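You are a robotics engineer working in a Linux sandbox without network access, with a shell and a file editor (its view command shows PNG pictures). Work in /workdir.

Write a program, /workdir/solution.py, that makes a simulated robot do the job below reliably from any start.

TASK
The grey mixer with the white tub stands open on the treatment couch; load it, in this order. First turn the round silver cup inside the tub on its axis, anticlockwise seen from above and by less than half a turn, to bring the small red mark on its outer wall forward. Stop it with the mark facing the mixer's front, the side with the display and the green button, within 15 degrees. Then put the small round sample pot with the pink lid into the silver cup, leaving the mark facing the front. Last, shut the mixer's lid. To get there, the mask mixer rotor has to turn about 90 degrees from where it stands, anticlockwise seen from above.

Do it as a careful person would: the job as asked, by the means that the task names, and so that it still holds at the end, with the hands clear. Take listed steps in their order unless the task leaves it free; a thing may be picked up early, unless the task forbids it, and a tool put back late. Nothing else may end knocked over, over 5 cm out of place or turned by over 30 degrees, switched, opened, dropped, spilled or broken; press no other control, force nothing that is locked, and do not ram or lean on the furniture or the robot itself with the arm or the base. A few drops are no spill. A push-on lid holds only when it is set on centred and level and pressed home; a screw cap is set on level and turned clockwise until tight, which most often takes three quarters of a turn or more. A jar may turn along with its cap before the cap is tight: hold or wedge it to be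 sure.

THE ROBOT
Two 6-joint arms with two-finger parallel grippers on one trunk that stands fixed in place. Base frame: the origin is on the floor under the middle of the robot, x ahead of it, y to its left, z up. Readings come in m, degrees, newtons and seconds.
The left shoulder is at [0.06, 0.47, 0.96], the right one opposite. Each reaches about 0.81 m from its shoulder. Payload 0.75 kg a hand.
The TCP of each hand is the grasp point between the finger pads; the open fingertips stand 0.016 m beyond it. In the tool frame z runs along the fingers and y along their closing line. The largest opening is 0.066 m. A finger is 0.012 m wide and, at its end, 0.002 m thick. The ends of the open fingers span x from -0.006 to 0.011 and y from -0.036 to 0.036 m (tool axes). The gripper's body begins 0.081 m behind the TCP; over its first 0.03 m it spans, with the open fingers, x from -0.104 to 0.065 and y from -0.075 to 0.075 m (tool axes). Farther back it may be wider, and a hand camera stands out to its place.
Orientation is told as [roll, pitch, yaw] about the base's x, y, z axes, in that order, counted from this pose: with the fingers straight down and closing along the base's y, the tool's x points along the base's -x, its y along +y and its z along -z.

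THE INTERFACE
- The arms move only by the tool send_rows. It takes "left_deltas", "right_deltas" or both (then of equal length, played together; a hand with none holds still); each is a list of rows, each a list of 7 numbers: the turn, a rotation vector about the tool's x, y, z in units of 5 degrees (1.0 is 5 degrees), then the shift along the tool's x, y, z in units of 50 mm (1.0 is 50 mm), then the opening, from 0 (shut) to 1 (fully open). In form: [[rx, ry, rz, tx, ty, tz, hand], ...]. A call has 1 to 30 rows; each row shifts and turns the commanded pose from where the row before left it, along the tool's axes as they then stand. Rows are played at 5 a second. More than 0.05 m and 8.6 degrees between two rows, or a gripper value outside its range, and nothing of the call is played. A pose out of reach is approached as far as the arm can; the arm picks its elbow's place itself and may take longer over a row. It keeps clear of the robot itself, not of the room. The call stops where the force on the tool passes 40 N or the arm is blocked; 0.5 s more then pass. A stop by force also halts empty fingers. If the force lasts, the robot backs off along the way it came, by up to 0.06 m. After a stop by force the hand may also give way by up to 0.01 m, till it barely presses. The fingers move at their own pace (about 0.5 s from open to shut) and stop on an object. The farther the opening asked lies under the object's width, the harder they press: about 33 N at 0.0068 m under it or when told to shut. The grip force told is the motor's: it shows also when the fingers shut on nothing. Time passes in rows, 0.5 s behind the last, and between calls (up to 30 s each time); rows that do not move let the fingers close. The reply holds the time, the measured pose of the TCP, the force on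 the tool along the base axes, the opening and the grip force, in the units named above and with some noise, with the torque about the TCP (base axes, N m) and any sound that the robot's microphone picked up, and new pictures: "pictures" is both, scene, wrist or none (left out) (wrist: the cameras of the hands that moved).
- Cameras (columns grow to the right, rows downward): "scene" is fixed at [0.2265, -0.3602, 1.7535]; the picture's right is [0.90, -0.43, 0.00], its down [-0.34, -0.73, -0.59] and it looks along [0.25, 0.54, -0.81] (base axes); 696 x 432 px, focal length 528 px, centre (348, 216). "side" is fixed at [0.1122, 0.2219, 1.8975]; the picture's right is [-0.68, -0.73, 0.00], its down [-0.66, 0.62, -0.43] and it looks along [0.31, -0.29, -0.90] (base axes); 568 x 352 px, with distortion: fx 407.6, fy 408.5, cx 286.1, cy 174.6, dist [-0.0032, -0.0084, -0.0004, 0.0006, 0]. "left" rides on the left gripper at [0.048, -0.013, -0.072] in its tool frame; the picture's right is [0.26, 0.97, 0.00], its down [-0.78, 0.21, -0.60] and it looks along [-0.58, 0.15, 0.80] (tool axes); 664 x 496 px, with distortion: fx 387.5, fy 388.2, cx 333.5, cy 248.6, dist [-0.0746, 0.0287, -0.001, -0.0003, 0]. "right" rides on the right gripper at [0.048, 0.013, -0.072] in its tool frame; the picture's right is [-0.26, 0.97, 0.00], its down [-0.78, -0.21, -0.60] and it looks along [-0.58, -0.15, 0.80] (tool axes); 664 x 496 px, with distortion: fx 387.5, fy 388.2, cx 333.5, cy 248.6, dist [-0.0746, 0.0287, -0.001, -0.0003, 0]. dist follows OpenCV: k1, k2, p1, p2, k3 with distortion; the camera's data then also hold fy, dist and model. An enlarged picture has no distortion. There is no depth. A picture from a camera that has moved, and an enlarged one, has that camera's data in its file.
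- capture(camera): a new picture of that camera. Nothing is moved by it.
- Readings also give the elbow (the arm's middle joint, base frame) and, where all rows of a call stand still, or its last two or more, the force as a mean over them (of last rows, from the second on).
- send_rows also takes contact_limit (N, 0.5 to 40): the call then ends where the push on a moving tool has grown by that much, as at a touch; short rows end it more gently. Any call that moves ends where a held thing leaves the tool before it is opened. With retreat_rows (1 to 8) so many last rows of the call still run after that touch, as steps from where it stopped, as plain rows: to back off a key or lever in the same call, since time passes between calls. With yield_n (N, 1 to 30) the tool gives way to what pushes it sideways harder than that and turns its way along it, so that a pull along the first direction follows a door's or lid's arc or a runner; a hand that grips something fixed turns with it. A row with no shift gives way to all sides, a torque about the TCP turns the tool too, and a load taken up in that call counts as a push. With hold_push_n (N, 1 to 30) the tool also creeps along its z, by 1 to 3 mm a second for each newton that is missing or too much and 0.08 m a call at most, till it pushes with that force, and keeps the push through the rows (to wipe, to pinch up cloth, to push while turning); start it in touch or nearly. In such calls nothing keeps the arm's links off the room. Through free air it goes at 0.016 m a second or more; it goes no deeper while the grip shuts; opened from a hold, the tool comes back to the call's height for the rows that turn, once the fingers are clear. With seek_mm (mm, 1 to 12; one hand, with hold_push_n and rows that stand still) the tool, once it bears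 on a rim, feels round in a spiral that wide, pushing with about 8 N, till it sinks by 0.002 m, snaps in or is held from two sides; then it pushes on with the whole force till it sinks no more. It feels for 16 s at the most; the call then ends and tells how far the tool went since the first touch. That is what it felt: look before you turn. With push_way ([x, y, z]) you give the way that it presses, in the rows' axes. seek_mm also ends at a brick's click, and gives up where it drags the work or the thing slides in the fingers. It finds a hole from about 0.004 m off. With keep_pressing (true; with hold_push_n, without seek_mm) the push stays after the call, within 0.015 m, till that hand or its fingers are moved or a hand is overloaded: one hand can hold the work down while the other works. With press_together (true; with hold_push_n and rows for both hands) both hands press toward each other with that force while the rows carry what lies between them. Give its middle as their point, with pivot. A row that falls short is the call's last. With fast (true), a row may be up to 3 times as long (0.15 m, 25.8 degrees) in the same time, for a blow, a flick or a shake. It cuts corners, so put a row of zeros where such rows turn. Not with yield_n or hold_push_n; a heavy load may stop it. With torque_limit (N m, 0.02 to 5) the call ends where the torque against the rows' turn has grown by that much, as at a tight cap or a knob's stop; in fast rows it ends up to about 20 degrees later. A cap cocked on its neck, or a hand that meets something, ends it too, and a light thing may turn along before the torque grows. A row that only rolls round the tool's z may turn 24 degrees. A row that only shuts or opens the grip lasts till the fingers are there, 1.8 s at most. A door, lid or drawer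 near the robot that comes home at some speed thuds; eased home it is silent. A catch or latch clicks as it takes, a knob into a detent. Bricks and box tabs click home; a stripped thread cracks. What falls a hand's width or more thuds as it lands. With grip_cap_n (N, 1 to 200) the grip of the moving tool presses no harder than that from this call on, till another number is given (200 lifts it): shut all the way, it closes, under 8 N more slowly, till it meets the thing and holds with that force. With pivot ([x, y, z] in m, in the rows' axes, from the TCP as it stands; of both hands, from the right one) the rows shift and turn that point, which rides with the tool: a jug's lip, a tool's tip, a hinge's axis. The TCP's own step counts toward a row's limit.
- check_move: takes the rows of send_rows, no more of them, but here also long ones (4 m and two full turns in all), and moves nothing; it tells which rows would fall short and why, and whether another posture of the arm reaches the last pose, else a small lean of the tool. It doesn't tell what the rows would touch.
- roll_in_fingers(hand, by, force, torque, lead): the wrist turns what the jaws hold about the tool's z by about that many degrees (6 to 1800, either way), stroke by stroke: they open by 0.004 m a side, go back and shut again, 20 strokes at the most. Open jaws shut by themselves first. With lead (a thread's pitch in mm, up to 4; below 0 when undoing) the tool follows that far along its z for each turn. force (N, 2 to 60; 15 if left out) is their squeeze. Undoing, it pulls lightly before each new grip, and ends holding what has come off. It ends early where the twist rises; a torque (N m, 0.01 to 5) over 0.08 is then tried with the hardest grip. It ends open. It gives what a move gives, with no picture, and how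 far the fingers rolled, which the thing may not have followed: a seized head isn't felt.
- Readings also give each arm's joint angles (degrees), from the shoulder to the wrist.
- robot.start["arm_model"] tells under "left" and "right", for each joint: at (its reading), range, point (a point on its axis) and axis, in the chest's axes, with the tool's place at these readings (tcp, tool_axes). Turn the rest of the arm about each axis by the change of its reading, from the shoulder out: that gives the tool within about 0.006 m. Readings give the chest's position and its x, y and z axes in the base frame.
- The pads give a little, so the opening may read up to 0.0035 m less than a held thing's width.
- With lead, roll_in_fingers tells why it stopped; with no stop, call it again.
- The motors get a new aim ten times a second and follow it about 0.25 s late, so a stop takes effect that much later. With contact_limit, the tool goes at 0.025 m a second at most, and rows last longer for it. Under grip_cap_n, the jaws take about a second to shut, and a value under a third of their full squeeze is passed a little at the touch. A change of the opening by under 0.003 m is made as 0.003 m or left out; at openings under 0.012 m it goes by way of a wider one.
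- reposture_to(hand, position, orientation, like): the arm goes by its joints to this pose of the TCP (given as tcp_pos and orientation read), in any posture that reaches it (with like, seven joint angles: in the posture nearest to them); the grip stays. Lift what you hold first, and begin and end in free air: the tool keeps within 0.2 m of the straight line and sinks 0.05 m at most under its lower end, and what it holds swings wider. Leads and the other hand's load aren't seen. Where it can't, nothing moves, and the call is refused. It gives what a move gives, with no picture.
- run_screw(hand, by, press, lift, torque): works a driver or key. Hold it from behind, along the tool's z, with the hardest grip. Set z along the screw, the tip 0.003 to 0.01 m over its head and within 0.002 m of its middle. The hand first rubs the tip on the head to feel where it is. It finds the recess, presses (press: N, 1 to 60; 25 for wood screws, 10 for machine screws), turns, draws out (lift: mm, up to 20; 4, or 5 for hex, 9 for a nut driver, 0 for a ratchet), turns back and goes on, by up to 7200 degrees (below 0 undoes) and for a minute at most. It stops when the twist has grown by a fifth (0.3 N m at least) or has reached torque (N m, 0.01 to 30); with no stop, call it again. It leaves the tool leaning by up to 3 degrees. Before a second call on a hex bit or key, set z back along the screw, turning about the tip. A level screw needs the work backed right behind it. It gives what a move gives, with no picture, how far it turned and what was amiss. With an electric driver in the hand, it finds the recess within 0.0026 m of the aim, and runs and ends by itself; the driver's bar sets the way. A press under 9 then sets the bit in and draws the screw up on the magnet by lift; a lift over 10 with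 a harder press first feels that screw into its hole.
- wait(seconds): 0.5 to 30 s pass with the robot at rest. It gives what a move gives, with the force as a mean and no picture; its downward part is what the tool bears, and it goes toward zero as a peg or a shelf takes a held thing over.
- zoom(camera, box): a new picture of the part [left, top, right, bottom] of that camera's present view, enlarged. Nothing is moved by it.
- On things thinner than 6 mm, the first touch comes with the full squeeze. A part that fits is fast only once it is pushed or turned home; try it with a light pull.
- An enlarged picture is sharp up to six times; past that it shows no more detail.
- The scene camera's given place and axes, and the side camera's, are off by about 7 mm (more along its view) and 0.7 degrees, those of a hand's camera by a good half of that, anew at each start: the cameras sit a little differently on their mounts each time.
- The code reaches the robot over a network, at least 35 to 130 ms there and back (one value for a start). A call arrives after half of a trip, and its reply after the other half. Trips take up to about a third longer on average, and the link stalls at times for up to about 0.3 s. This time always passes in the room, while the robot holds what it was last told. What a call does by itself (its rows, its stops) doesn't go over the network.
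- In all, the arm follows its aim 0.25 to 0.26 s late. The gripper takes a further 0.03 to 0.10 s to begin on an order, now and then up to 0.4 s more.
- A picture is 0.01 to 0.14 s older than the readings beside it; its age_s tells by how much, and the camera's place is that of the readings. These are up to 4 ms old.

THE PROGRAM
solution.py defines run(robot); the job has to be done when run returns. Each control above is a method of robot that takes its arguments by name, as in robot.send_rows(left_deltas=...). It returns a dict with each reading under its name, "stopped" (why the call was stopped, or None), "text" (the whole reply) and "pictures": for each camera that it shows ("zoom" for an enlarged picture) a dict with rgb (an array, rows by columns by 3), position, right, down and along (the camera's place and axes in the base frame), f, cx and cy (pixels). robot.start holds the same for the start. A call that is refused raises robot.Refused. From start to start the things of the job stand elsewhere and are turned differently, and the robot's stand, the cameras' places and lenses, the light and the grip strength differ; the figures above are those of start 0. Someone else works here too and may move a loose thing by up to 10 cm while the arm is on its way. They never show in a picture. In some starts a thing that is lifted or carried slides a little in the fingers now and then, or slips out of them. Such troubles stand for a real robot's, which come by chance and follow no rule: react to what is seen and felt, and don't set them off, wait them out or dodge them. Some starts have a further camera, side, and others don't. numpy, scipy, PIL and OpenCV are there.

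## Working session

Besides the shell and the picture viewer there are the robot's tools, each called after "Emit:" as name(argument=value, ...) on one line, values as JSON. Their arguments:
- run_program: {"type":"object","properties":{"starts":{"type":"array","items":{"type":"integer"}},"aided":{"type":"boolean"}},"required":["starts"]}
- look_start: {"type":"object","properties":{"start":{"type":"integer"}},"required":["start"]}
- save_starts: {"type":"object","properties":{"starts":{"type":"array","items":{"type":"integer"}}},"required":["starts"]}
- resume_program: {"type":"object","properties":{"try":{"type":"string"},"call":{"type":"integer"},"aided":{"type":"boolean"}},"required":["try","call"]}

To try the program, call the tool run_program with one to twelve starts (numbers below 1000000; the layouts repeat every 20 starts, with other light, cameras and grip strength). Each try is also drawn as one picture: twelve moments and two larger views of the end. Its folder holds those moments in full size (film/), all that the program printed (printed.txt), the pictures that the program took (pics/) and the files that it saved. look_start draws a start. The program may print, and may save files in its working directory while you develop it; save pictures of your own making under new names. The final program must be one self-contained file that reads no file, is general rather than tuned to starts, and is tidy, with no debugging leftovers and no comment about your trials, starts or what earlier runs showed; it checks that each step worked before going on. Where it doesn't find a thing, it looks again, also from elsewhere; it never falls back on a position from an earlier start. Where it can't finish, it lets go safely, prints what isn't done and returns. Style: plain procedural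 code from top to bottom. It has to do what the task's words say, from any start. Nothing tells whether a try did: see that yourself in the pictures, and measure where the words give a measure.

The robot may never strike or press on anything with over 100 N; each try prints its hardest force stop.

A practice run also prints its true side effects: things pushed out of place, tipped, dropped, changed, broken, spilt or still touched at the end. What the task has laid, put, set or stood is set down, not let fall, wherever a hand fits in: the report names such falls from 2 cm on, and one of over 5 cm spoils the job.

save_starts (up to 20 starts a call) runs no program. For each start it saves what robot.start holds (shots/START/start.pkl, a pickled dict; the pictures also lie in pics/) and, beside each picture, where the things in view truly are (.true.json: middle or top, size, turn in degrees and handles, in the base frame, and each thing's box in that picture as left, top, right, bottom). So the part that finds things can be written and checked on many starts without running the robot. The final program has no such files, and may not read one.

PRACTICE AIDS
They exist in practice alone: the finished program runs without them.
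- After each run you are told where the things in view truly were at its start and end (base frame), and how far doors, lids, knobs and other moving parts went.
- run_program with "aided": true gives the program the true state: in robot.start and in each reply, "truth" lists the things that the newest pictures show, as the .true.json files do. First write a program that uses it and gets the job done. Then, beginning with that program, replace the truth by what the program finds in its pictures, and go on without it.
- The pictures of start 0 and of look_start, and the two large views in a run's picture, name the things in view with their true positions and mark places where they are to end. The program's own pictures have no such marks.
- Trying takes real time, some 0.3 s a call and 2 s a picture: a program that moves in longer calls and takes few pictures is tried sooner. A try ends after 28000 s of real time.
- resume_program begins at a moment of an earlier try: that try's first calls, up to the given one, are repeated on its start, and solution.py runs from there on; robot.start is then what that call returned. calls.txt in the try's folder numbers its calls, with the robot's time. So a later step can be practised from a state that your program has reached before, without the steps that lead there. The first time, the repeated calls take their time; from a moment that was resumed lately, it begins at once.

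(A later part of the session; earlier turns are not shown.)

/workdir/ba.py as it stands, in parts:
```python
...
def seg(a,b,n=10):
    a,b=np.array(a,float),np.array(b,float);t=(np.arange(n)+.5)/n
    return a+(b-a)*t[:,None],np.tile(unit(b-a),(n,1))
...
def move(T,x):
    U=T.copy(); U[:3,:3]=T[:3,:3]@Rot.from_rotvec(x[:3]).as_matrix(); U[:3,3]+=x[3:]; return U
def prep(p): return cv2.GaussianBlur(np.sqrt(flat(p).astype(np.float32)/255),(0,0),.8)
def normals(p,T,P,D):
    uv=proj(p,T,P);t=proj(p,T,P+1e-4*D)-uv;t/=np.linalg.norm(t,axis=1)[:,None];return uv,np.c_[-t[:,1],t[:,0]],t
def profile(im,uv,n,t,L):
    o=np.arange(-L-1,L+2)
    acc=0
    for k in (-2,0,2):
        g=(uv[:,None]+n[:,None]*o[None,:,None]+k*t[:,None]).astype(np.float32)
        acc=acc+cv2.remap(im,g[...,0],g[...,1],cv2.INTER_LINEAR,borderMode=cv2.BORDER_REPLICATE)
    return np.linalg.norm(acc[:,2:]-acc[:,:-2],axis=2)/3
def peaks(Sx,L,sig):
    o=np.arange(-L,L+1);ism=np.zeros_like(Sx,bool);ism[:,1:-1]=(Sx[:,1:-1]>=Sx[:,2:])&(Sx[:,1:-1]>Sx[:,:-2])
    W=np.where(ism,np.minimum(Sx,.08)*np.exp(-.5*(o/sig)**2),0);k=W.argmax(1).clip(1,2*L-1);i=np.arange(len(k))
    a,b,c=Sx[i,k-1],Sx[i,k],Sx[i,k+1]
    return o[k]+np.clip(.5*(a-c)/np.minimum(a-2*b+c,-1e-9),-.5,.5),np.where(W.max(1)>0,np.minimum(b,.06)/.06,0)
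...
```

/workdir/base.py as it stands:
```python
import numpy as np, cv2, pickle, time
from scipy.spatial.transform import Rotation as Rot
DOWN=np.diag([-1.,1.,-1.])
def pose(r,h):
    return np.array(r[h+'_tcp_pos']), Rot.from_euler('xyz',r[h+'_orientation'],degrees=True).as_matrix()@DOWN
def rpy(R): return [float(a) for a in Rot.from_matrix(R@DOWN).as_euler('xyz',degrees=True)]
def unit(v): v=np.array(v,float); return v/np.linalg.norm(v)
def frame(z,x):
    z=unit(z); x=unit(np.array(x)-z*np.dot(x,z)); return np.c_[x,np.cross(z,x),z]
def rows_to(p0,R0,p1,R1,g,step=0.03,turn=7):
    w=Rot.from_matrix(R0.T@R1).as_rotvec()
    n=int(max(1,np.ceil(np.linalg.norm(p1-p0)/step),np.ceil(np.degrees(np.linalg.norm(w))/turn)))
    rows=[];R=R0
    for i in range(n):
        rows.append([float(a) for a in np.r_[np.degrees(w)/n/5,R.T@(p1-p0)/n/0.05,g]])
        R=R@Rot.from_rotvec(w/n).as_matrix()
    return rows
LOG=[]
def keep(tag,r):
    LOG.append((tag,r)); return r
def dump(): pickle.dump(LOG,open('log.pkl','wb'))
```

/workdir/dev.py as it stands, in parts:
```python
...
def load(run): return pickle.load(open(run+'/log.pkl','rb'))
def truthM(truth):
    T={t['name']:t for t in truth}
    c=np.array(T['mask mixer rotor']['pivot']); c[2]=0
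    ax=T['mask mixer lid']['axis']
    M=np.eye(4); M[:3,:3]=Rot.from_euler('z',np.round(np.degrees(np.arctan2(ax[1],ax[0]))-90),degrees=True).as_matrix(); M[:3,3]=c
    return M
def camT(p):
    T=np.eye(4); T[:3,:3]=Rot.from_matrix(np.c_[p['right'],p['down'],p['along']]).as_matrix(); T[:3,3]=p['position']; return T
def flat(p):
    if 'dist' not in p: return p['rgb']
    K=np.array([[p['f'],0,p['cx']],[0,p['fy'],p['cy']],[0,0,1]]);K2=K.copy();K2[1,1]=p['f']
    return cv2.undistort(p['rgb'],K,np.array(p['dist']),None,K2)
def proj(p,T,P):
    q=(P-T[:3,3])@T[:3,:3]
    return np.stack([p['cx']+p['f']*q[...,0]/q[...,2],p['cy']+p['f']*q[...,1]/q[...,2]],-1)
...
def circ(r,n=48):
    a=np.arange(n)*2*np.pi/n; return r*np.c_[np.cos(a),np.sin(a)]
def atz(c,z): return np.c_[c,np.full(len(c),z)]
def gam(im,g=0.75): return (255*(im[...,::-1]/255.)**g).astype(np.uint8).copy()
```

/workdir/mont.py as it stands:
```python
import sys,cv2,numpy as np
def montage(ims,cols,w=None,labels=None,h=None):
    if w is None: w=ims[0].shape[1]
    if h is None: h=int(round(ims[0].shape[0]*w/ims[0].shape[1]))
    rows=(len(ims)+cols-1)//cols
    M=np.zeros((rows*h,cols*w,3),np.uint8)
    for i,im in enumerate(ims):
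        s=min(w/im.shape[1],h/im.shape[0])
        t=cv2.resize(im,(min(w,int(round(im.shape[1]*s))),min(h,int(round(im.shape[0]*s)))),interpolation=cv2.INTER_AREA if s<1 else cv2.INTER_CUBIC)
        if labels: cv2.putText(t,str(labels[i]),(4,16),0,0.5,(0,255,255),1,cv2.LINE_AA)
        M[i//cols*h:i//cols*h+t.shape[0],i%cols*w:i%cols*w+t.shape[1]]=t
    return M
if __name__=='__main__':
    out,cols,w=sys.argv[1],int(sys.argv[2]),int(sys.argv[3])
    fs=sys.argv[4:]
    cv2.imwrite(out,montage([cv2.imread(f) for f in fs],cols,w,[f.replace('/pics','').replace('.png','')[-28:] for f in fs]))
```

View /workdir/v/a.png

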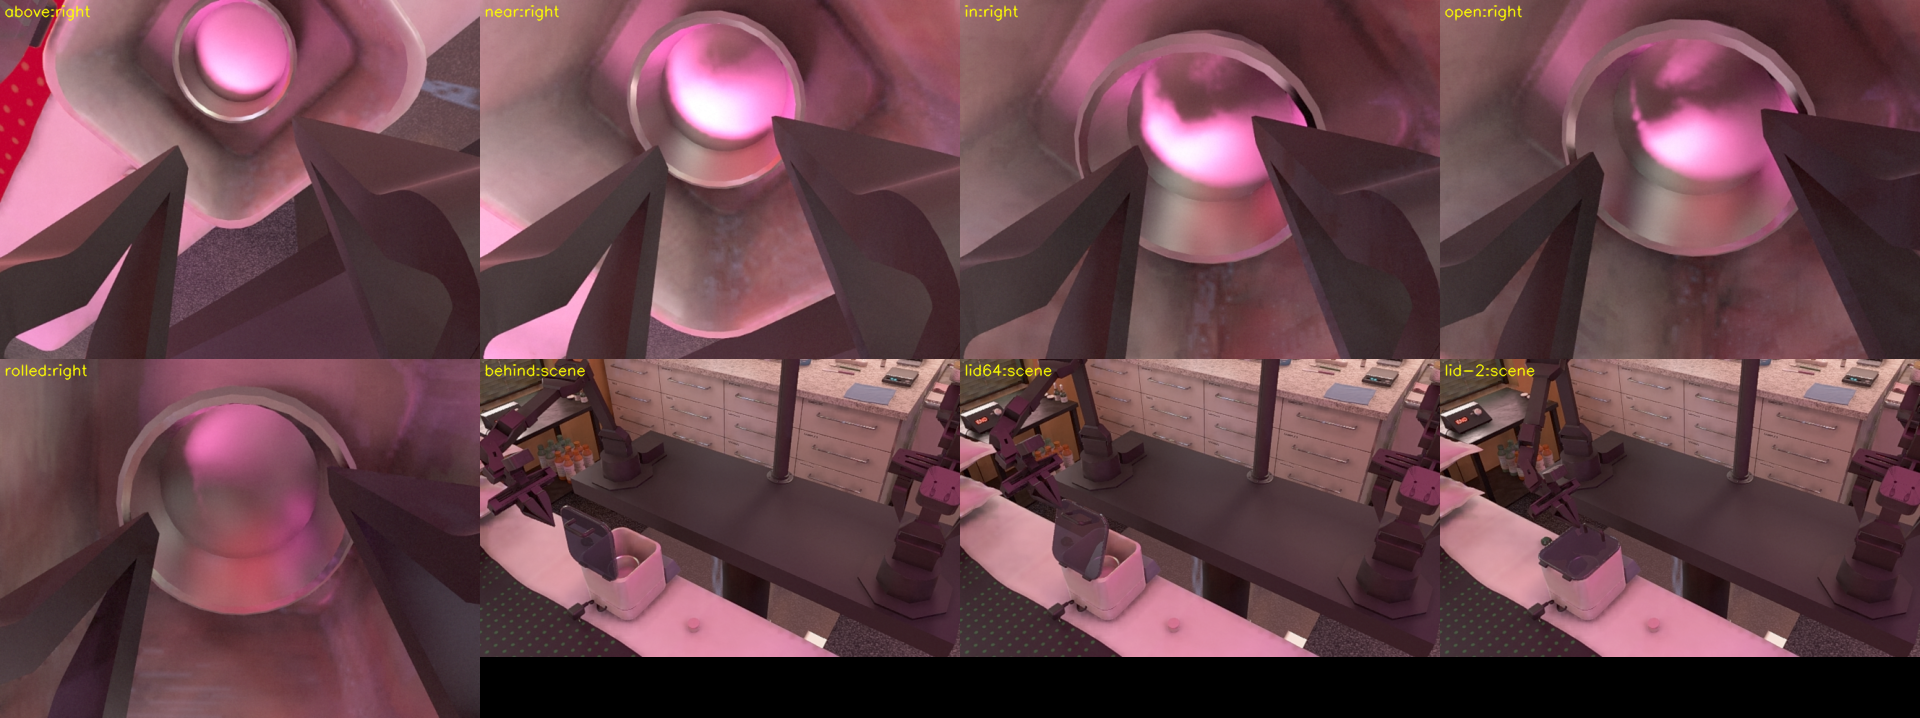

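View /workdir/runs/005_start2/film.png

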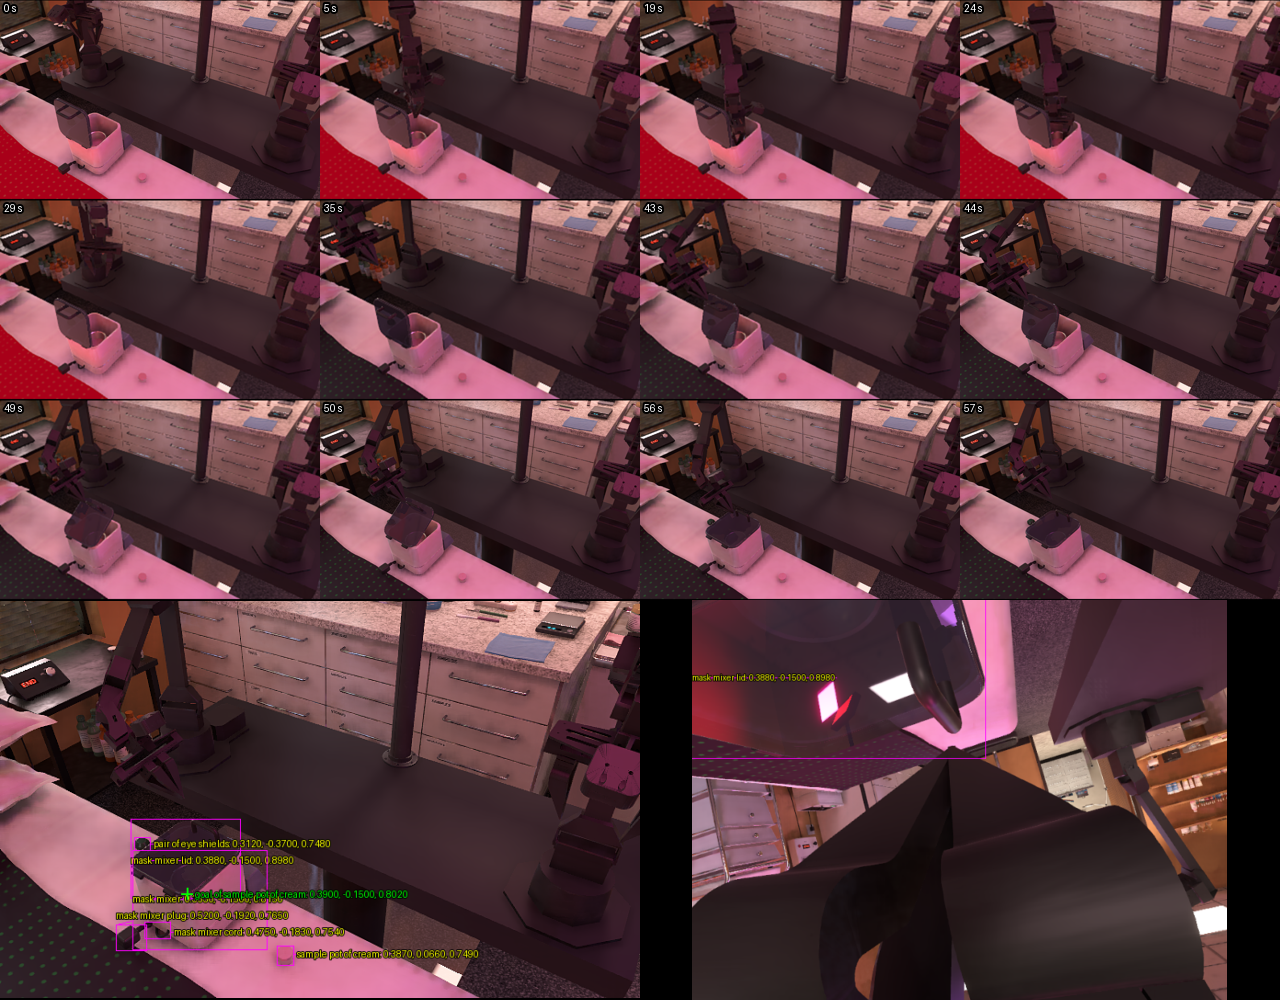

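```bash
cd /workdir; cat > fing.py <<'E'
from dev import *
from ba import seg,move,prep,normals,profile,peaks
par=dict(xa=.008,xb=-.004,ye=.0005,yo=.002,yi=0.,ox=.32,oy=.39,ix=-.32,iy=.05)
def model(p,g):
    P=[];D=[]
    for s in (-1,1):
        for a,b,n in (([p['xb']+.001,g/2+p['ye'],.016],[p['xa']-.001,g/2+p['ye'],.016],6),
            (np.array([p['xa'],g/2+p['yo'],.016])+.001*np.array([p['ox'],p['oy'],-1]),np.array([p['xa'],g/2+p['yo'],.016])+.022*np.array([p['ox'],p['oy'],-1]),12),
            (np.array([p['xb'],g/2+p['yi'],.016])+.002*np.array([p['ix'],p['iy'],-1]),np.array([p['xb'],g/2+p['yi'],.016])+.03*np.array([p['ix'],p['iy'],-1]),12)):
            q,d=seg(np.array(a)*[1,s,1],np.array(b)*[1,s,1],n);P.append(q);D.append(d)
    return np.vstack(P),np.vstack(D)
V=[]
for i in range(20):
    s=pickle.load(open(f'shots/{i}/start.pkl','rb'))
    for h in ('left','right'):
        p=s['pictures'][h];t,R=pose(s,h);U=np.eye(4);U[:3,:3]=R;U[:3,3]=t
        T0=np.linalg.inv(U)@camT(p)
        V.append(dict(p=p,im=prep(p),T0=T0,T=T0.copy(),g=s[h+'_finger_gap'],tag=f'{i}{h}'))
for h in ('left','right'): print(np.round(np.mean([w['T0'] for w in V if h in w['tag']],0),4))
for w in V:
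    P,D=model(par,w['g']);uv,n,t=normals(w['p'],w['T0'],P,D);S=profile(w['im'],uv,n,t,60);S=ndi.gaussian_filter1d(ndi.maximum_filter1d(np.minimum(S,.15),3,1),2,1)
    g=np.stack(np.meshgrid(*[np.arange(-.01,.0101,.0007)]*3),-1).reshape(-1,3)
    o=np.sum((proj(w['p'],w['T0'],P[None]-g[:,None])-uv)*n,-1)
    sc=S[np.arange(len(P)),np.clip(np.round(o).astype(int)+60,0,120)].mean(1)
    w['T'][:3,3]+=g[sc.argmax()]
keys=list(par);p0=dict(par)
for it,Lr in enumerate([14,12,10,8,6,5,4,4,3,3]):
    for w in V:
        P,D=model(par,w['g']);uv,n,t=normals(w['p'],w['T'],P,D)
        S=profile(w['im'],uv,n,t,Lr)
        o,wt=peaks(S/3,Lr,Lr*.6);w.update(q=uv+n*o[:,None],n=n,w=wt)
    def res(x):
        pp=dict(zip(keys,np.array([par[k] for k in keys])+x[:len(keys)]));r=[];P=model(pp,.066)[0]
        for i,w in enumerate(V):
            T=move(w['T'],x[len(keys)+6*i:][:6])
            r.append(np.sum((proj(w['p'],T,P)-w['q'])*w['n'],1)*w['w']);r.append((T[:3,3]-w['T0'][:3,3])/.003);r.append(Rot.from_matrix(T[:3,:3].T@w['T0'][:3,:3]).as_rotvec()/.003)
        r.append([(pp[k]-p0[k])/(.01 if abs(p0[k])<.02 else .3) for k in keys])
        return np.concatenate(r)
    x=np.zeros(len(keys)+6*len(V))
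    r0=res(x);J=np.array([(res(x+1e-5*e)-r0)/1e-5 for e in np.eye(len(x))]).T
    rob=np.r_[np.tile(np.r_[np.ones(60),np.zeros(6)],len(V)),np.zeros(len(keys))]
    for _ in range(15):
        r=r0+J@x;ww=1/(1+rob*(r/(Lr*.25))**2);x=-np.linalg.solve(J.T@(J*ww[:,None])+1e-3*np.eye(len(x)),J.T@(ww*r0))
    for k,d in zip(keys,x): par[k]+=d
    for i,w in enumerate(V): w['T']=move(w['T'],x[len(keys)+6*i:][:6])
    print(Lr,np.median(np.abs(r[rob>0])))
print({k:round(float(v),4) for k,v in par.items()})
d=np.array([(w['T'][:3,3]-w['T0'][:3,3])*1000 for w in V]);print(d.mean(0),d.std(0),d[::2].mean(0),d[1::2].mean(0),abs(d).max(0))
print(np.round(np.array([np.degrees(Rot.from_matrix(w['T'][:3,:3].T@w['T0'][:3,:3]).as_rotvec()) for w in V]).std(0),2))
ims=[]
for w in V[:12]:
    im=gam(flat(w['p']),.55);P,D=model(par,w['g'])
    for u in proj(w['p'],w['T'],P): cv2.circle(im,tuple(np.int32(u*8)),12,(0,255,0),-1,cv2.LINE_AA,3)
    ims.append(im[90:350,50:620])
cv2.imwrite('v/a.png',montage(ims,3,570))
E
time python3 fing.py
```

```text
[[ 2.559e-01 -7.756e-01 -5.771e-01  4.850e-02]
 [ 9.667e-01  2.055e-01  1.524e-01 -1.260e-02]
 [ 3.000e-04 -5.969e-01  8.023e-01 -7.250e-02]
 [ 0.000e+00  0.000e+00  0.000e+00  1.000e+00]]
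[[-2.561e-01 -7.756e-01 -5.770e-01  4.790e-02]
 [ 9.667e-01 -2.053e-01 -1.530e-01  1.290e-02]
 [ 2.000e-04 -5.969e-01  8.023e-01 -7.240e-02]
 [ 0.000e+00  0.000e+00  0.000e+00  1.000e+00]]
14 0.39439902474850275
12 0.18742585201136946
10 0.17298102427107043
8 0.162716246775772
6 0.15739856524415624
5 0.1537772439942416
4 0.1344190337853468
4 0.12285521510913969
3 0.11243585897678912
3 0.11378851179937466
{'xa': 0.0084, 'xb': -0.0013, 'ye': 0.0002, 'yo': 0.0028, 'yi': 0.0002, 'ox': 0.2033, 'oy': 0.4258, 'ix': -0.3558, 'iy': 0.0964}
[-0.00706022 -0.72407986  0.43131522] [3.8027291  2.90115497 4.3941493 ] [-0.51396306 -0.59546198 -0.16328087] [ 0.49984262 -0.85269775  1.02591131] [ 8.72288088  8.97383911 10.88446801]
[0.05 0.06 0.25]
real	0m14.752s
user	0m14.339s
sys	0m1.087s
```

View /workdir/v/a.png

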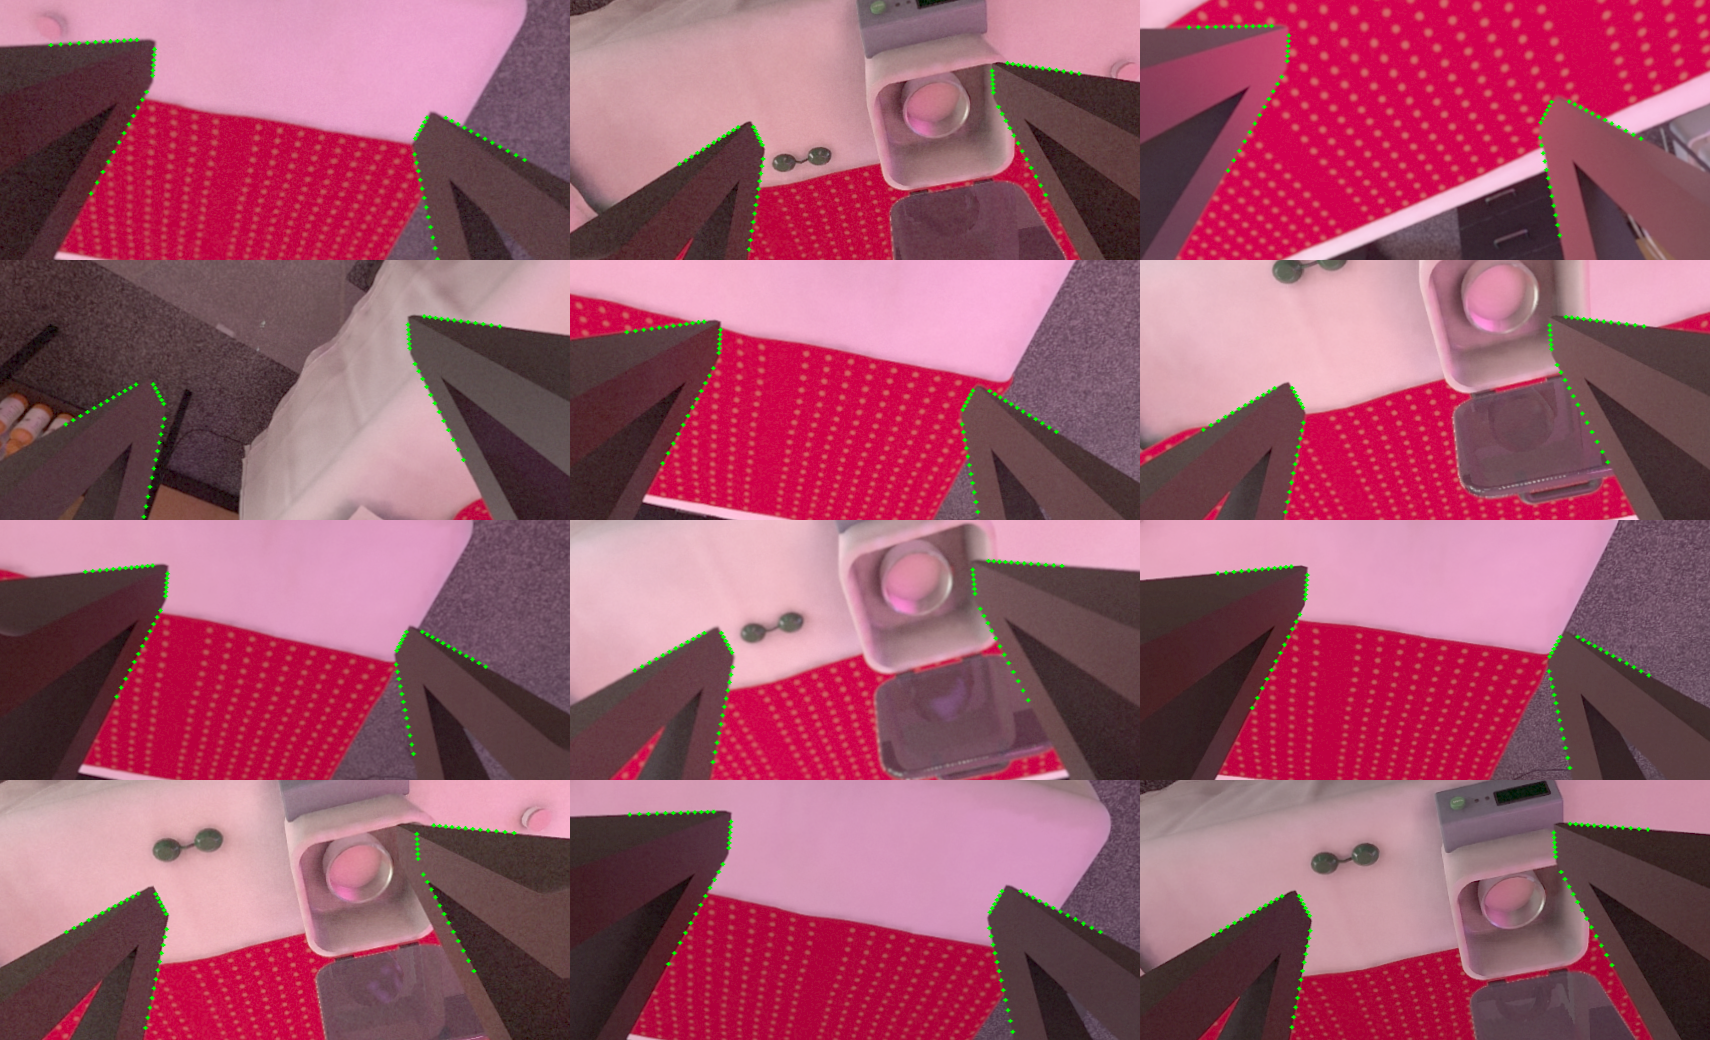

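```bash
mkdir -p /workdir/src; cd /workdir; cat > src/a_geo.py <<'E'
"""Load the mask mixer: turn its cup, put the sample pot in, shut the lid.

Lengths are in metres, angles in degrees, and poses are 4 x 4 matrices. The mixer's frame has
its origin on the floor under the cup's axis, x towards the hinge, y to the left and z up.
"""
from itertools import product
from types import SimpleNamespace

import cv2
import numpy as np
from numpy.linalg import inv, norm
from scipy.spatial.transform import Rotation

HANDS = ("left", "right")

# The arms. Joints: swing, lift, elbow bend, forearm roll, wrist pitch, wrist roll.
UPPER_ARM, FOREARM, WRIST_TO_TCP = 0.3058, 0.2998, 0.1997
JOINTS_LOW = np.array([-110, -55, 27, -100, 18, -165])
JOINTS_HIGH = np.array([110, 78, 145, 100, 121, 165])
FINGERS_DOWN = np.diag([-1.0, 1.0, -1.0])
FLANGE_TO_TOOL = np.array([[0.0, 0, 1], [0, 1, 0], [-1, 0, 0]])
FULL_GAP = 0.066
FINGERTIP = np.array([0.003, 0, 0.016])
STAND_FRONT, STAND_TOP = 0.2, 0.835

# The mixer and the pot.
COUCH_Z = 0.74
TUB_Z, TUB_OUTER, TUB_INNER = 0.89, (0.080, 0.030), (0.0705, 0.022)
CUP_Z, CUP_FLOOR_Z, CUP_OUTER, CUP_INNER = 0.840, 0.802, 0.0405, 0.037
MARK_Z, MARK_RADIUS = 0.825, 0.043
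CONSOLE_Z, CONSOLE_HALF = 0.81, 0.074
HINGE = np.array([0.083, 0, 0.895])
LID_LENGTH, LID_UNDER, LID_OVER = 0.163, -0.003, 0.007
POT_RADIUS, POT_HEIGHT = 0.0155, 0.019

# How the job is done.
MARK_FRONT, ASKED_TURN, MARK_TOLERANCE = 180, 90, 5
SLIM_GAP, PICK_GAP = 0.04, 0.056
TIP_ABOVE_FOOT = 0.007
LEANS = np.arange(-30, 51, 5)
HEADINGS = np.arange(0, 360, 10)


class Setback(Exception):
    """A look, a plan or a move did not work out."""


# ---------------------------------------------------------------- geometry

def unit(v):
    return v / norm(v, axis=-1, keepdims=True)


def wrap(angle):
    return (angle + 180) % 360 - 180


def grid(*ranges):
    return np.array(list(product(*ranges)), float)


def turn(axis, angles):
    """Rotation matrices about a coordinate axis, one for each angle."""
    vectors = np.radians(np.asarray(angles, float))[..., None] * np.eye(3)["xyz".index(axis)]
    matrices = Rotation.from_rotvec(vectors.reshape(-1, 3)).as_matrix()
    return matrices.reshape(vectors.shape[:-1] + (3, 3))


def turn_vector(rotation):
    return Rotation.from_matrix(rotation).as_rotvec(degrees=True)


def turn_matrix(vector):
    return Rotation.from_rotvec(vector, degrees=True).as_matrix()


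def pose(rotation, position):
    position = np.asarray(position, float)
    result = np.zeros(np.broadcast_shapes(rotation.shape[:-2], position.shape[:-1]) + (4, 4))
    result[..., :3, :3], result[..., :3, 3], result[..., 3, 3] = rotation, position, 1
    return result


def shift(x=0.0, y=0.0, z=0.0):
    return pose(np.eye(3), [x, y, z])


def apply(frame, points):
    points = np.asarray(points, float)
    if points.ndim == 1:
        return frame[..., :3, :3] @ points + frame[..., :3, 3]
    return points @ frame[..., :3, :3].swapaxes(-1, -2) + frame[..., None, :3, 3]


def placed(rotation, tool_point, position):
    """Tool poses that bring a point of the tool to a position."""
    return pose(rotation, position - rotation @ tool_point)


def leaning(lean, towards, heading):
    """The fingers point down, the wrist leans towards one azimuth, the tool's -x heads to another."""
    return turn("z", towards) @ turn("y", lean) @ turn("z", heading - towards) @ FINGERS_DOWN


def line(start, end, step=0.03, turn_step=7.0):
    """Evenly spaced poses that follow start, up to and including end."""
    move, vector = end[:3, 3] - start[:3, 3], turn_vector(start[:3, :3].T @ end[:3, :3])
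    count = int(max(1, np.ceil(norm(move) / step), np.ceil(norm(vector) / turn_step)))
    parts = np.arange(1, count + 1)[:, None] / count
    return list(pose(start[:3, :3] @ turn_matrix(parts * vector), start[:3, 3] + parts * move))


def lid_frame(angle):
    """The lid's frame in the mixer's: at the hinge, the lid lying along -x with its handle up."""
    return pose(turn("y", angle), HINGE)


# ---------------------------------------------------------------- reach and clearance

def joints_for(arm, poses):
    x, y, z = np.moveaxis(apply(poses, [0, 0, -WRIST_TO_TCP]) - arm.shoulder, -1, 0)
    cosine = (x * x + y * y + z * z - UPPER_ARM ** 2 - FOREARM ** 2) / (2 * UPPER_ARM * FOREARM)
    bend = np.arccos(np.clip(cosine, -1, 1))
    lift = np.arctan2(np.hypot(x, y), z) - np.arctan2(FOREARM * np.sin(bend),
                                                      UPPER_ARM + FOREARM * np.cos(bend))
    swing = np.arctan2(y, x)
    forearm = turn("z", np.degrees(swing)) @ turn("y", np.degrees(lift + bend) - 90)
    wrist = forearm.swapaxes(-1, -2) @ poses[..., :3, :3] @ FLANGE_TO_TOOL.T
    return np.degrees(np.stack([swing, lift, bend,
                                np.arctan2(wrist[..., 1, 0], -wrist[..., 2, 0]),
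                                np.arccos(np.clip(wrist[..., 0, 0], -1, 1)),
                                np.arctan2(wrist[..., 0, 1], wrist[..., 0, 2])], -1))


def links_for(arm, joints):
    """The elbow's place, the wrist's place and the tool's pose."""
    swing, lift, bend, roll, pitch, twist = np.moveaxis(joints, -1, 0)
    elbow = arm.shoulder + UPPER_ARM * (turn("z", swing) @ turn("y", lift))[..., 2]
    forearm = turn("z", swing) @ turn("y", lift + bend - 90)
    wrist = elbow + FOREARM * forearm[..., 0]
    tool = forearm @ turn("x", roll) @ turn("y", pitch) @ turn("x", twist) @ FLANGE_TO_TOOL
    return elbow, wrist, pose(tool, wrist + WRIST_TO_TCP * tool[..., 2])


def within_limits(joints):
    return ((joints >= JOINTS_LOW) & (joints <= JOINTS_HIGH)).all(-1)


def finger_points(gap):
    """Points along the four long edges of each finger, in the tool frame."""
    z = np.linspace(0.016, -0.072, 15)
    knots = [-0.072, -0.056, -0.031, 0.016]
    x_edges = (np.interp(z, knots, [-0.020, -0.028, -0.018, -0.002]),
               np.interp(z, knots, [0.020, 0.028, 0.020, 0.009]))
    y_edges = (np.zeros(len(z)), np.interp(z, knots, [0.0255, 0.0255, 0.022, 0.003]))
    return np.array([np.concatenate([np.c_[x, side * (gap / 2 + y), z]
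                                     for x in x_edges for y in y_edges]) for side in (-1, 1)])


def box_edges(low, high):
    """Points along the edges of a box."""
    points = grid(*[np.linspace(a, b, int((b - a) / 0.012) + 2) for a, b in zip(low, high)])
    return points[(np.isclose(points, low) | np.isclose(points, high)).sum(1) >= 2]


GRIPPER_BODY = np.concatenate([
    box_edges((-0.020, -0.076, -0.100), (0.020, 0.076, -0.072)),    # finger rail
    box_edges((0.044, -0.026, -0.094), (0.066, 0.026, -0.071)),     # hand camera
    box_edges((-0.107, -0.023, -0.145), (-0.058, 0.023, -0.106)),   # housing opposite the camera
    box_edges((-0.036, -0.026, -0.170), (0.026, 0.026, -0.110))])   # motor


def beyond(a, b):
    """Signed distance from a corner, given the signed distances from its two faces."""
    return np.hypot(np.maximum(a, 0), np.maximum(b, 0)) + np.minimum(np.maximum(a, b), 0)


def square_distance(x, y, half, radius):
    return beyond(abs(x) - half + radius, abs(y) - half + radius) - radius


def box_distance(points, low, high):
    outside = np.maximum(np.array(low) - points, points - np.array(high))
    return beyond(beyond(outside[..., 0], outside[..., 1]), outside[..., 2])


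def mixer_distance(points, lid):
    """Distance of points in the mixer's frame from its tub, console and lid."""
    x, y, z = np.moveaxis(points, -1, 0)
    outer = square_distance(x, y, *TUB_OUTER)
    x_lid, y_lid, z_lid = np.moveaxis(apply(inv(lid_frame(lid)), points), -1, 0)
    return np.minimum.reduce([
        beyond(np.maximum(outer, -square_distance(x, y, *TUB_INNER)), z - TUB_Z),
        beyond(outer, z - 0.785),
        box_distance(points, (-0.114, -CONSOLE_HALF, 0), (-0.07, CONSOLE_HALF, CONSOLE_Z)),
        beyond(square_distance(x_lid + LID_LENGTH - 0.079, y_lid, 0.079, 0.03),
               np.maximum(LID_UNDER - z_lid, z_lid - LID_OVER))])


def clearance(job, hand, poses, gap, lid=None):
    """How far the gripper and forearm stay from the mixer and the stand, at each tool pose.

    With a gap of None the fingers are left out.
    """
    arm, lid = job.arms[hand], job.lid if lid is None else lid
    shell = GRIPPER_BODY if gap is None else np.concatenate([GRIPPER_BODY, *finger_points(gap)])
    elbow, wrist, _ = links_for(arm, joints_for(arm, poses))
    links = wrist[:, None] + np.linspace(0, 1, 10)[:, None] * (elbow - wrist)[:, None]
    points = np.concatenate([apply(poses, shell), links], 1)
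    local = apply(inv(job.mixer), points)
    distance = np.minimum.reduce([
        mixer_distance(local, lid),
        box_distance(apply(inv(lid_frame(lid)), local), (-0.145, -0.044, 0), (-0.132, 0.044, 0.041)),
        box_distance(local, (-0.136, -CONSOLE_HALF, 0), (-0.11, CONSOLE_HALF, 0.795)),   # keys
        box_distance(local, (0.07, -0.075, 0), (0.16, -0.01, 0.79)),                     # plug
        beyond(points[..., 0] - STAND_FRONT, points[..., 2] - STAND_TOP)])
    distance[:, len(shell):] -= 0.04
    return distance.min(1)


def path_costs(job, hand, paths, gap, least=0.004, ample=0.02):
    """A cost for each row of tool poses: infinite if out of reach or too near to anything."""
    joints = joints_for(job.arms[hand], paths)
    usable = within_limits(joints).all(1) & (abs(np.diff(joints, axis=1)) < 90).all((1, 2))
    costs = np.full(len(paths), np.inf)
    if usable.any():
        room = clearance(job, hand, paths[usable].reshape(-1, 4, 4), gap)
        room = room.reshape(-1, paths.shape[1]).min(1)
        stretch = np.maximum(0, 42 - joints[usable][..., 2].min(1)) / 15
        tightness = np.maximum(0, ample - room) / (ample - least)
        costs[usable] = np.where(room >= least, 4 * tightness ** 2 + stretch ** 2, np.inf)
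    return costs


def with_approach(poses, distances):
    """Each pose, and the same pose drawn back along the fingers."""
    return np.stack([poses @ shift(z=-distance) for distance in distances], -3)

E
cat > src/c_plan.py <<'E'

# ---------------------------------------------------------------- planning

def plan_view(job, hand, eye, target):
    """A tool pose whose camera looks at target from as near to eye as the arm can get."""
    arm = job.arms[hand]
    eye, target = apply(job.mixer, eye), apply(job.mixer, target)
    pulls, headings = grid(np.arange(0, 0.31, 0.03), np.arange(0, 360, 15)).T
    eyes = eye + pulls[:, None] * unit((arm.shoulder - eye) * [1, 1, 0])
    along = unit(target - eyes)
    right = unit(np.cross(turn("z", headings)[..., 0], along))
    cameras = pose(np.stack([right, np.cross(along, right), along], -1) @ turn("x", -8), eyes)
    poses = cameras @ inv(arm.mount)
    way = abs(joints_for(arm, poses) - joints_for(arm, arm.aim)).sum(1)
    costs = path_costs(job, hand, poses[:, None], FULL_GAP, 0.03, 0.05) + 100 * pulls + way / 200
    if not np.isfinite(costs.min()):
        raise Setback("no place to look from")
    return poses[costs.argmin()]


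def plan_stroke(job, hand, angle):
    """The cost and the first pose of a roll by angle with the fingertips just inside the cup."""
    leans, towards, headings = grid([0, 4, 8, 12, 16, 20, 25], np.arange(100, 261, 20),
                                    np.arange(90, 271, 10) - angle / 2).T
    rotations = job.mixer[:3, :3] @ leaning(leans, towards, headings)
    first = placed(rotations, [0.002, 0, 0.004], apply(job.mixer, [0, 0, CUP_Z]))
    rolls = [first @ pose(turn("z", -part * angle), [0, 0, 0]) for part in np.linspace(0, 1, 4)]
    paths = np.stack([first @ shift(z=-0.095), *rolls, rolls[-1] @ shift(z=-0.095)], 1)
    costs = path_costs(job, hand, paths, 0.06) + (leans / 10) ** 2
    return costs.min(), first[costs.argmin()]


def holds(job, foot):
    """Tool poses, by lean and heading, that hold the pot where it stands on foot."""
    leans, headings = grid(LEANS, HEADINGS).T
    rotations = job.mixer[:3, :3] @ leaning(leans, headings, headings)
    raised = TIP_ABOVE_FOOT + 0.005 * abs(np.sin(np.radians(leans)))
    poses = placed(rotations, FINGERTIP - [0, 0, 0.005], foot + np.outer(raised + 0.005, [0, 0, 1]))
    return poses.reshape(len(LEANS), len(HEADINGS), 4, 4)


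def best_by_lean(job, hand, poses, gap, distances):
    """For each lean, the lowest cost of any heading, and that pose."""
    paths = with_approach(poses.reshape(-1, 4, 4), distances)
    costs = path_costs(job, hand, paths, gap).reshape(poses.shape[:2]) + (LEANS[:, None] / 20) ** 2
    return costs.min(1), poses[np.arange(len(LEANS)), costs.argmin(1)]


def couch_holds(job, hand, foot):
    return best_by_lean(job, hand, holds(job, foot), PICK_GAP, (0, 0.045, 0.09))


def cup_holds(job, hand):
    """Like couch_holds, with the fingers passing through the middle of the cup's mouth."""
    options = []
    for hover in (0, 0.004, 0.008):
        poses = holds(job, apply(job.mixer, [0, 0, CUP_FLOOR_Z + hover]))
        tips = apply(poses, FINGERTIP * [0.5, 0, 1])
        mouth = tips + poses[..., :3, 2] * ((CUP_Z - tips[..., 2]) / poses[..., 2, 2])[..., None]
        poses[..., :2, 3] += job.mixer[:2, 3] - mouth[..., :2]
        costs, poses = best_by_lean(job, hand, poses, SLIM_GAP, (0, 0.06, 0.12))
        options.append((np.where(abs(LEANS) <= 30, costs + hover / 0.002, np.inf), poses))
    costs, poses = (np.array(part) for part in zip(*options))
    return costs.min(0), poses[costs.argmin(0), np.arange(len(LEANS))]


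def pair_up(hand, take, put):
    """The best way to take the pot and put it down again with nearly the same lean."""
    tilt = abs(LEANS[:, None] - LEANS)
    costs = np.where(tilt <= 10, take[0][:, None] + put[0] + (tilt / 6) ** 2, np.inf)
    i, j = np.unravel_index(costs.argmin(), costs.shape)
    return SimpleNamespace(cost=costs[i, j], hand=hand, take=take[1][i], put=put[1][j], spot=None)


def plan_carry(job, foot):
    """Carry the pot straight into the cup, or to a spot by the mixer from where that is easy."""
    takes = {hand: couch_holds(job, hand, foot) for hand in HANDS}
    into_cup = {hand: cup_holds(job, hand) for hand in HANDS}
    plans = [pair_up(hand, takes[hand], into_cup[hand]) for hand in HANDS]
    side = np.sign(apply(inv(job.mixer), foot)[1])
    if min(plan.cost for plan in plans) > 6:
        for x, y in grid([-0.11, -0.09, -0.06], [0.125, 0.14, 0.16, 0.19]):
            spot = apply(job.mixer, [x, side * y, COUCH_Z])
            if norm(spot - foot) < 0.03:
                continue
            there = {hand: couch_holds(job, hand, spot) for hand in HANDS}
            onward = min(pair_up(hand, there[hand], into_cup[hand]).cost for hand in HANDS)
            for hand in HANDS:
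                plan = pair_up(hand, takes[hand], there[hand])
                plan.cost, plan.spot = 4 + onward + plan.cost / 2 - 10 * x, spot
                plans.append(plan)
    best = min(plans, key=lambda plan: plan.cost)
    if not np.isfinite(best.cost):
        raise Setback("no way to carry the pot from where it lies")
    return best


def plan_push(job, hand):
    """The cost and the tool poses that bring the shut fingers behind the lid and push it home."""
    side = 1 if hand == "left" else -1
    angles = np.r_[job.lid, job.lid, np.linspace(job.lid, 0, 9)]
    part = np.r_[0, 0, np.linspace(0, 1, 9)]
    on_lid = np.c_[np.full(11, -0.122), np.full(11, side * 0.056), LID_OVER + 0.008 * (1 - part)]
    on_lid[:2] += [[0, side * 0.07, 0.025], [0, 0, 0.025]]
    tips = apply(job.mixer, apply(lid_frame(angles), on_lid[:, None])[:, 0])
    first, last, behind, heading = grid([45, 55, 65, 75], [20, 30, 45], [-10, 0, 15, 30],
                                        np.arange(0, 360, 30)).T[..., None]
    towards = side * (90 - behind * (1 - part))
    rotations = leaning(first + (last - first) * part, towards, towards + heading)
    paths = placed(job.mixer[:3, :3] @ rotations, FINGERTIP, tips)
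    joints = joints_for(job.arms[hand], paths)
    usable = within_limits(joints).all(1) & (abs(np.diff(joints, axis=1)) < 30).all((1, 2))
    if not usable.any():
        return np.inf, None
    room = np.min([clearance(job, hand, paths[usable, k], None, angle)
                   for k, angle in enumerate(angles)], 0)
    costs = ((np.maximum(0, 0.035 - room) / 0.01) ** 2
             + (np.maximum(0, 50 - joints[usable][..., 2].min(1)) / 15) ** 2
             + (last[usable, 0] / 30) ** 2 + ((behind[usable, 0] - 15) / 20) ** 2
             + abs(joints[usable][..., [3, 5]]).max(1).sum(1) / 200)
    costs[room < 0.012] = np.inf
    return costs.min(), paths[usable][costs.argmin()]

E
cat > tplan.py <<'E'
import pickle,json,glob,time,sys
exec(open('src/a_geo.py').read()+open('src/c_plan.py').read())
def mk(i):
    s=pickle.load(open(f'shots/{i}/start.pkl','rb'));T={}
    for f in glob.glob(f'shots/{i}/pics/*.true.json'):
        for t in json.load(open(f))['things']: T[t['name']]=t
    c=T['mask mixer rotor']['pivot']
    job=SimpleNamespace(mixer=pose(turn('z',T['mask mixer rotor cup']['yaw']-90),[c[0],c[1],0]),lid=85,arms={})
    for h in HANDS:
        aim=pose(Rotation.from_euler('xyz',s[h+'_orientation'],degrees=True).as_matrix()@FINGERS_DOWN,s[h+'_tcp_pos']);p=s['pictures'][h]
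        job.arms[h]=SimpleNamespace(shoulder=np.array([.06,.47 if h=='left' else -.47,.96]),aim=aim,mount=inv(aim)@pose(np.c_[p['right'],p['down'],p['along']],p['position']))
    foot=np.array(T['sample pot of cream']['centre']);foot[2]=COUCH_Z
    return s,job,foot
def desc(job,h,P,gap):
    L=inv(job.mixer)@P;q=joints_for(job.arms[h],P)
    return 'lean%3.0f@%4.0f hd%4.0f cl%3.0f b%3.0f r%4.0f z%.3f'%(np.degrees(np.arccos(np.clip(-L[2,2],-1,1))),np.degrees(np.arctan2(-L[1,2],-L[0,2]))%360,np.degrees(np.arctan2(-L[1,0],-L[0,0]))%360,1000*clearance(job,h,P[None],gap)[0],q[2],q[5],P[2,3])
if __name__=='__main__':
  for i in range(20):
    s,job,foot=mk(i);t=time.time()
    if i==0:
        for h in HANDS: q=joints_for(job.arms[h],job.arms[h].aim);print(np.round(q,1),s[h+'_joint angles'],abs(links_for(job.arms[h],q)[2]-job.arms[h].aim).max())
    st={h:plan_stroke(job,h,50) for h in HANDS};h=min(st,key=lambda h:st[h][0])
    pu={g:plan_push(job,g) for g in HANDS};g=min(pu,key=lambda h:pu[h][0])
    print(i,'turn',h[0],'%.1f'%st[h][0],desc(job,h,st[h][1],.06),'| lid',g[0],[round(float(pu[k][0]),1) for k in HANDS],desc(job,g,pu[g][1][2],None)[:30])
    for k in range(3):
        p=plan_carry(job,foot)
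        print('     ',p.hand[0],'%.1f'%p.cost,desc(job,p.hand,p.take,PICK_GAP)[:-7],'->',desc(job,p.hand,p.put,SLIM_GAP),None if p.spot is None else np.round(apply(inv(job.mixer),p.spot)[:2],3),'%.1fs'%(time.time()-t))
        if p.spot is None: break
        foot=p.spot
E
python3 tplan.py
```

```text
[ 1.000e-01 -5.100e+00  6.900e+01  0.000e+00  1.165e+02  2.000e-01] [-0.1, -16.4, 0.0, 80.4, 0.0, 116.5, -0.2] 3.929148673087468e-16
[ 5.950e+01  2.270e+01  3.600e+01 -1.000e-01  1.218e+02  5.940e+01] [59.5, 11.4, 0.0, 47.4, 0.0, 121.7, 59.4] 3.3306690738754696e-16
0 turn r 1.5 lean  4@ 200 hd 145 cl 11 b 60 r -99 z0.844 | lid r [3.5, 1.4] lean 55@ 270 hd   0 cl 58 b 61
      l 8.8 lean  0@ 180 hd   0 cl122 b 62 r -34 -> lean  0@ 180 hd   0 cl 20 b 71 r -56 z0.763 [-0.11  0.16] 5.2s
      r 3.7 lean  5@ 260 hd 260 cl 25 b 37 r 162 -> lean  5@ 200 hd 200 cl  5 b 62 r-154 z0.825 None 6.0s
1 turn l 5.0 lean  8@ 120 hd 215 cl  5 b 37 r  49 z0.844 | lid l [0.8, inf] lean 45@  75 hd 294 cl 60 b 83
      l 10.5 lean 20@ 100 hd 100 cl  9 b 99 r 152 -> lean 15@ 120 hd 120 cl  8 b 48 r 140 z0.833 None 5.0s
2 turn r 1.5 lean  4@ 200 hd 145 cl 11 b 83 r -99 z0.844 | lid r [3.3, 0.8] lean 45@ 285 hd  15 cl 58 b 62
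      r 6.4 lean 15@ 220 hd 220 cl 44 b 37 r-157 -> lean 10@ 170 hd 170 cl  7 b 85 r-116 z0.829 None 6.8s
3 turn r 1.5 lean  4@ 200 hd 145 cl 11 b 72 r-103 z0.844 | lid r [inf, 1.2] lean 75@ 285 hd  15 cl 65 b 54
      r 4.3 lean  5@ 220 hd 220 cl 49 b 30 r-158 -> lean  5@ 200 hd 200 cl  5 b 74 r-158 z0.825 None 1.9s
4 turn r 1.5 lean  4@ 200 hd 145 cl 11 b 72 r-103 z0.844 | lid r [inf, 1.2] lean 75@ 285 hd  15 cl 65 b 54
      l 8.5 lean  0@ 180 hd   0 cl110 b 56 r -41 -> lean  0@ 180 hd  60 cl 27 b 53 r-117 z0.763 [-0.09  0.16] 6.0s
      r 3.6 lean  5@ 160 hd 160 cl 29 b 46 r -97 -> lean  5@ 200 hd 200 cl  5 b 74 r-158 z0.825 None 7.0s
5 turn r 3.7 lean 12@ 180 hd 155 cl  9 b 36 r-105 z0.844 | lid r [4.1, 2.6] lean 75@ 260 hd 350 cl 60 b 61
      l 18.8 lean 15@  90 hd  90 cl 20 b 60 r-119 -> lean 15@  40 hd  40 cl 26 b 73 r -71 z0.763 [-0.11  0.16] 3.6s
      r 13.2 lean 25@ 210 hd 210 cl 12 b 29 r-136 -> lean 15@ 190 hd 190 cl  8 b 43 r-139 z0.833 None 6.0s
6 turn r 1.5 lean  4@ 200 hd 145 cl 11 b 60 r -99 z0.844 | lid r [3.5, 1.4] lean 55@ 270 hd   0 cl 58 b 61
      l 8.8 lean  0@ 180 hd   0 cl 48 b 65 r -46 -> lean  0@ 180 hd   0 cl 20 b 71 r -56 z0.763 [-0.11  0.16] 5.5s
      r 3.7 lean  5@ 260 hd 260 cl 25 b 37 r 162 -> lean  5@ 200 hd 200 cl  5 b 62 r-154 z0.825 None 6.3s
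7 turn r 1.5 lean  4@ 200 hd 145 cl 11 b 83 r -99 z0.844 | lid r [3.3, 0.8] lean 45@ 285 hd  15 cl 58 b 62
      l 8.2 lean  0@ 180 hd   0 cl114 b 70 r -45 -> lean  0@ 180 hd   0 cl 34 b 65 r -58 z0.763 [-0.06  0.19] 6.4s
      r 3.6 lean  5@ 200 hd 200 cl 26 b 44 r-135 -> lean  5@ 200 hd 200 cl  5 b 85 r-153 z0.825 None 7.4s
8 turn r 1.5 lean  4@ 200 hd 145 cl 11 b 60 r -99 z0.844 | lid r [3.5, 1.4] lean 55@ 270 hd   0 cl 58 b 61
      l 8.8 lean  0@ 180 hd   0 cl 71 b 55 r -40 -> lean  0@ 180 hd   0 cl 20 b 71 r -56 z0.763 [-0.11  0.16] 5.3s
      r 3.7 lean  5@ 260 hd 260 cl 25 b 37 r 162 -> lean  5@ 200 hd 200 cl  5 b 62 r-154 z0.825 None 6.0s
9 turn l inf lean  0@ 180 hd  65 cl -2 b  0 r-158 z0.844 | lid l [1.4, inf] lean 45@  75 hd 294 cl 60 b 54
      r 13.0 lean 25@ 140 hd 140 cl 17 b 29 r-114 -> lean 15@ 160 hd 160 cl  8 b 30 r-159 z0.833 None 4.4s
10 turn l 1.5 lean  4@ 200 hd 145 cl 11 b108 r 130 z0.844 | lid l [0.9, inf] lean 45@  75 hd 323 cl 59 b116Traceback (most recent call last):
  File "/workdir/tplan.py", line 26, in <module>
    p=plan_carry(job,foot)
  File "<string>", line 332, in plan_carry
Setback: no way to carry the pot from where it lies
```

```bash
cd /workdir; cat > stand.py <<'E'
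from dev import *
ims=[]
for i,c in ((2,'scene'),(13,'scene'),(10,'scene'),(10,'side')):
    s=pickle.load(open(f'shots/{i}/start.pkl','rb'));p=s['pictures'][c];im=gam(flat(p),.5);T=camT(p)
    for x,z,col in ((.2,.835,(0,255,0)),(.2,.795,(255,255,0))):
        P=np.array([[x,y,z] for y in np.arange(-.7,.71,.05)])
        for u in proj(p,T,P): cv2.circle(im,tuple(np.int32(u*8)),12,col,-1,cv2.LINE_AA,3)
    for sy in (-.47,.47):
        for u in proj(p,T,atz(circ(.1,24)+[.06,sy],.835)): cv2.circle(im,tuple(np.int32(u*8)),8,(0,255,255),-1,cv2.LINE_AA,3)
    M=truthM(json.load(open(f'shots/{i}/pics/000_scene.true.json'))['things'])
    for u0,col in ((-.11,(255,0,0)),(-.15,(0,0,0))):
        P=np.array([[u0,v,.74] for v in np.arange(.1,.4,.02)])@M[:3,:3].T+M[:3,3]
        for u in proj(p,T,P): cv2.circle(im,tuple(np.int32(u*8)),10,col,-1,cv2.LINE_AA,3)
    ims.append(im)
cv2.imwrite('v/a.png',montage(ims,2,760))
E
python3 stand.py
```

```text
(no output)
```

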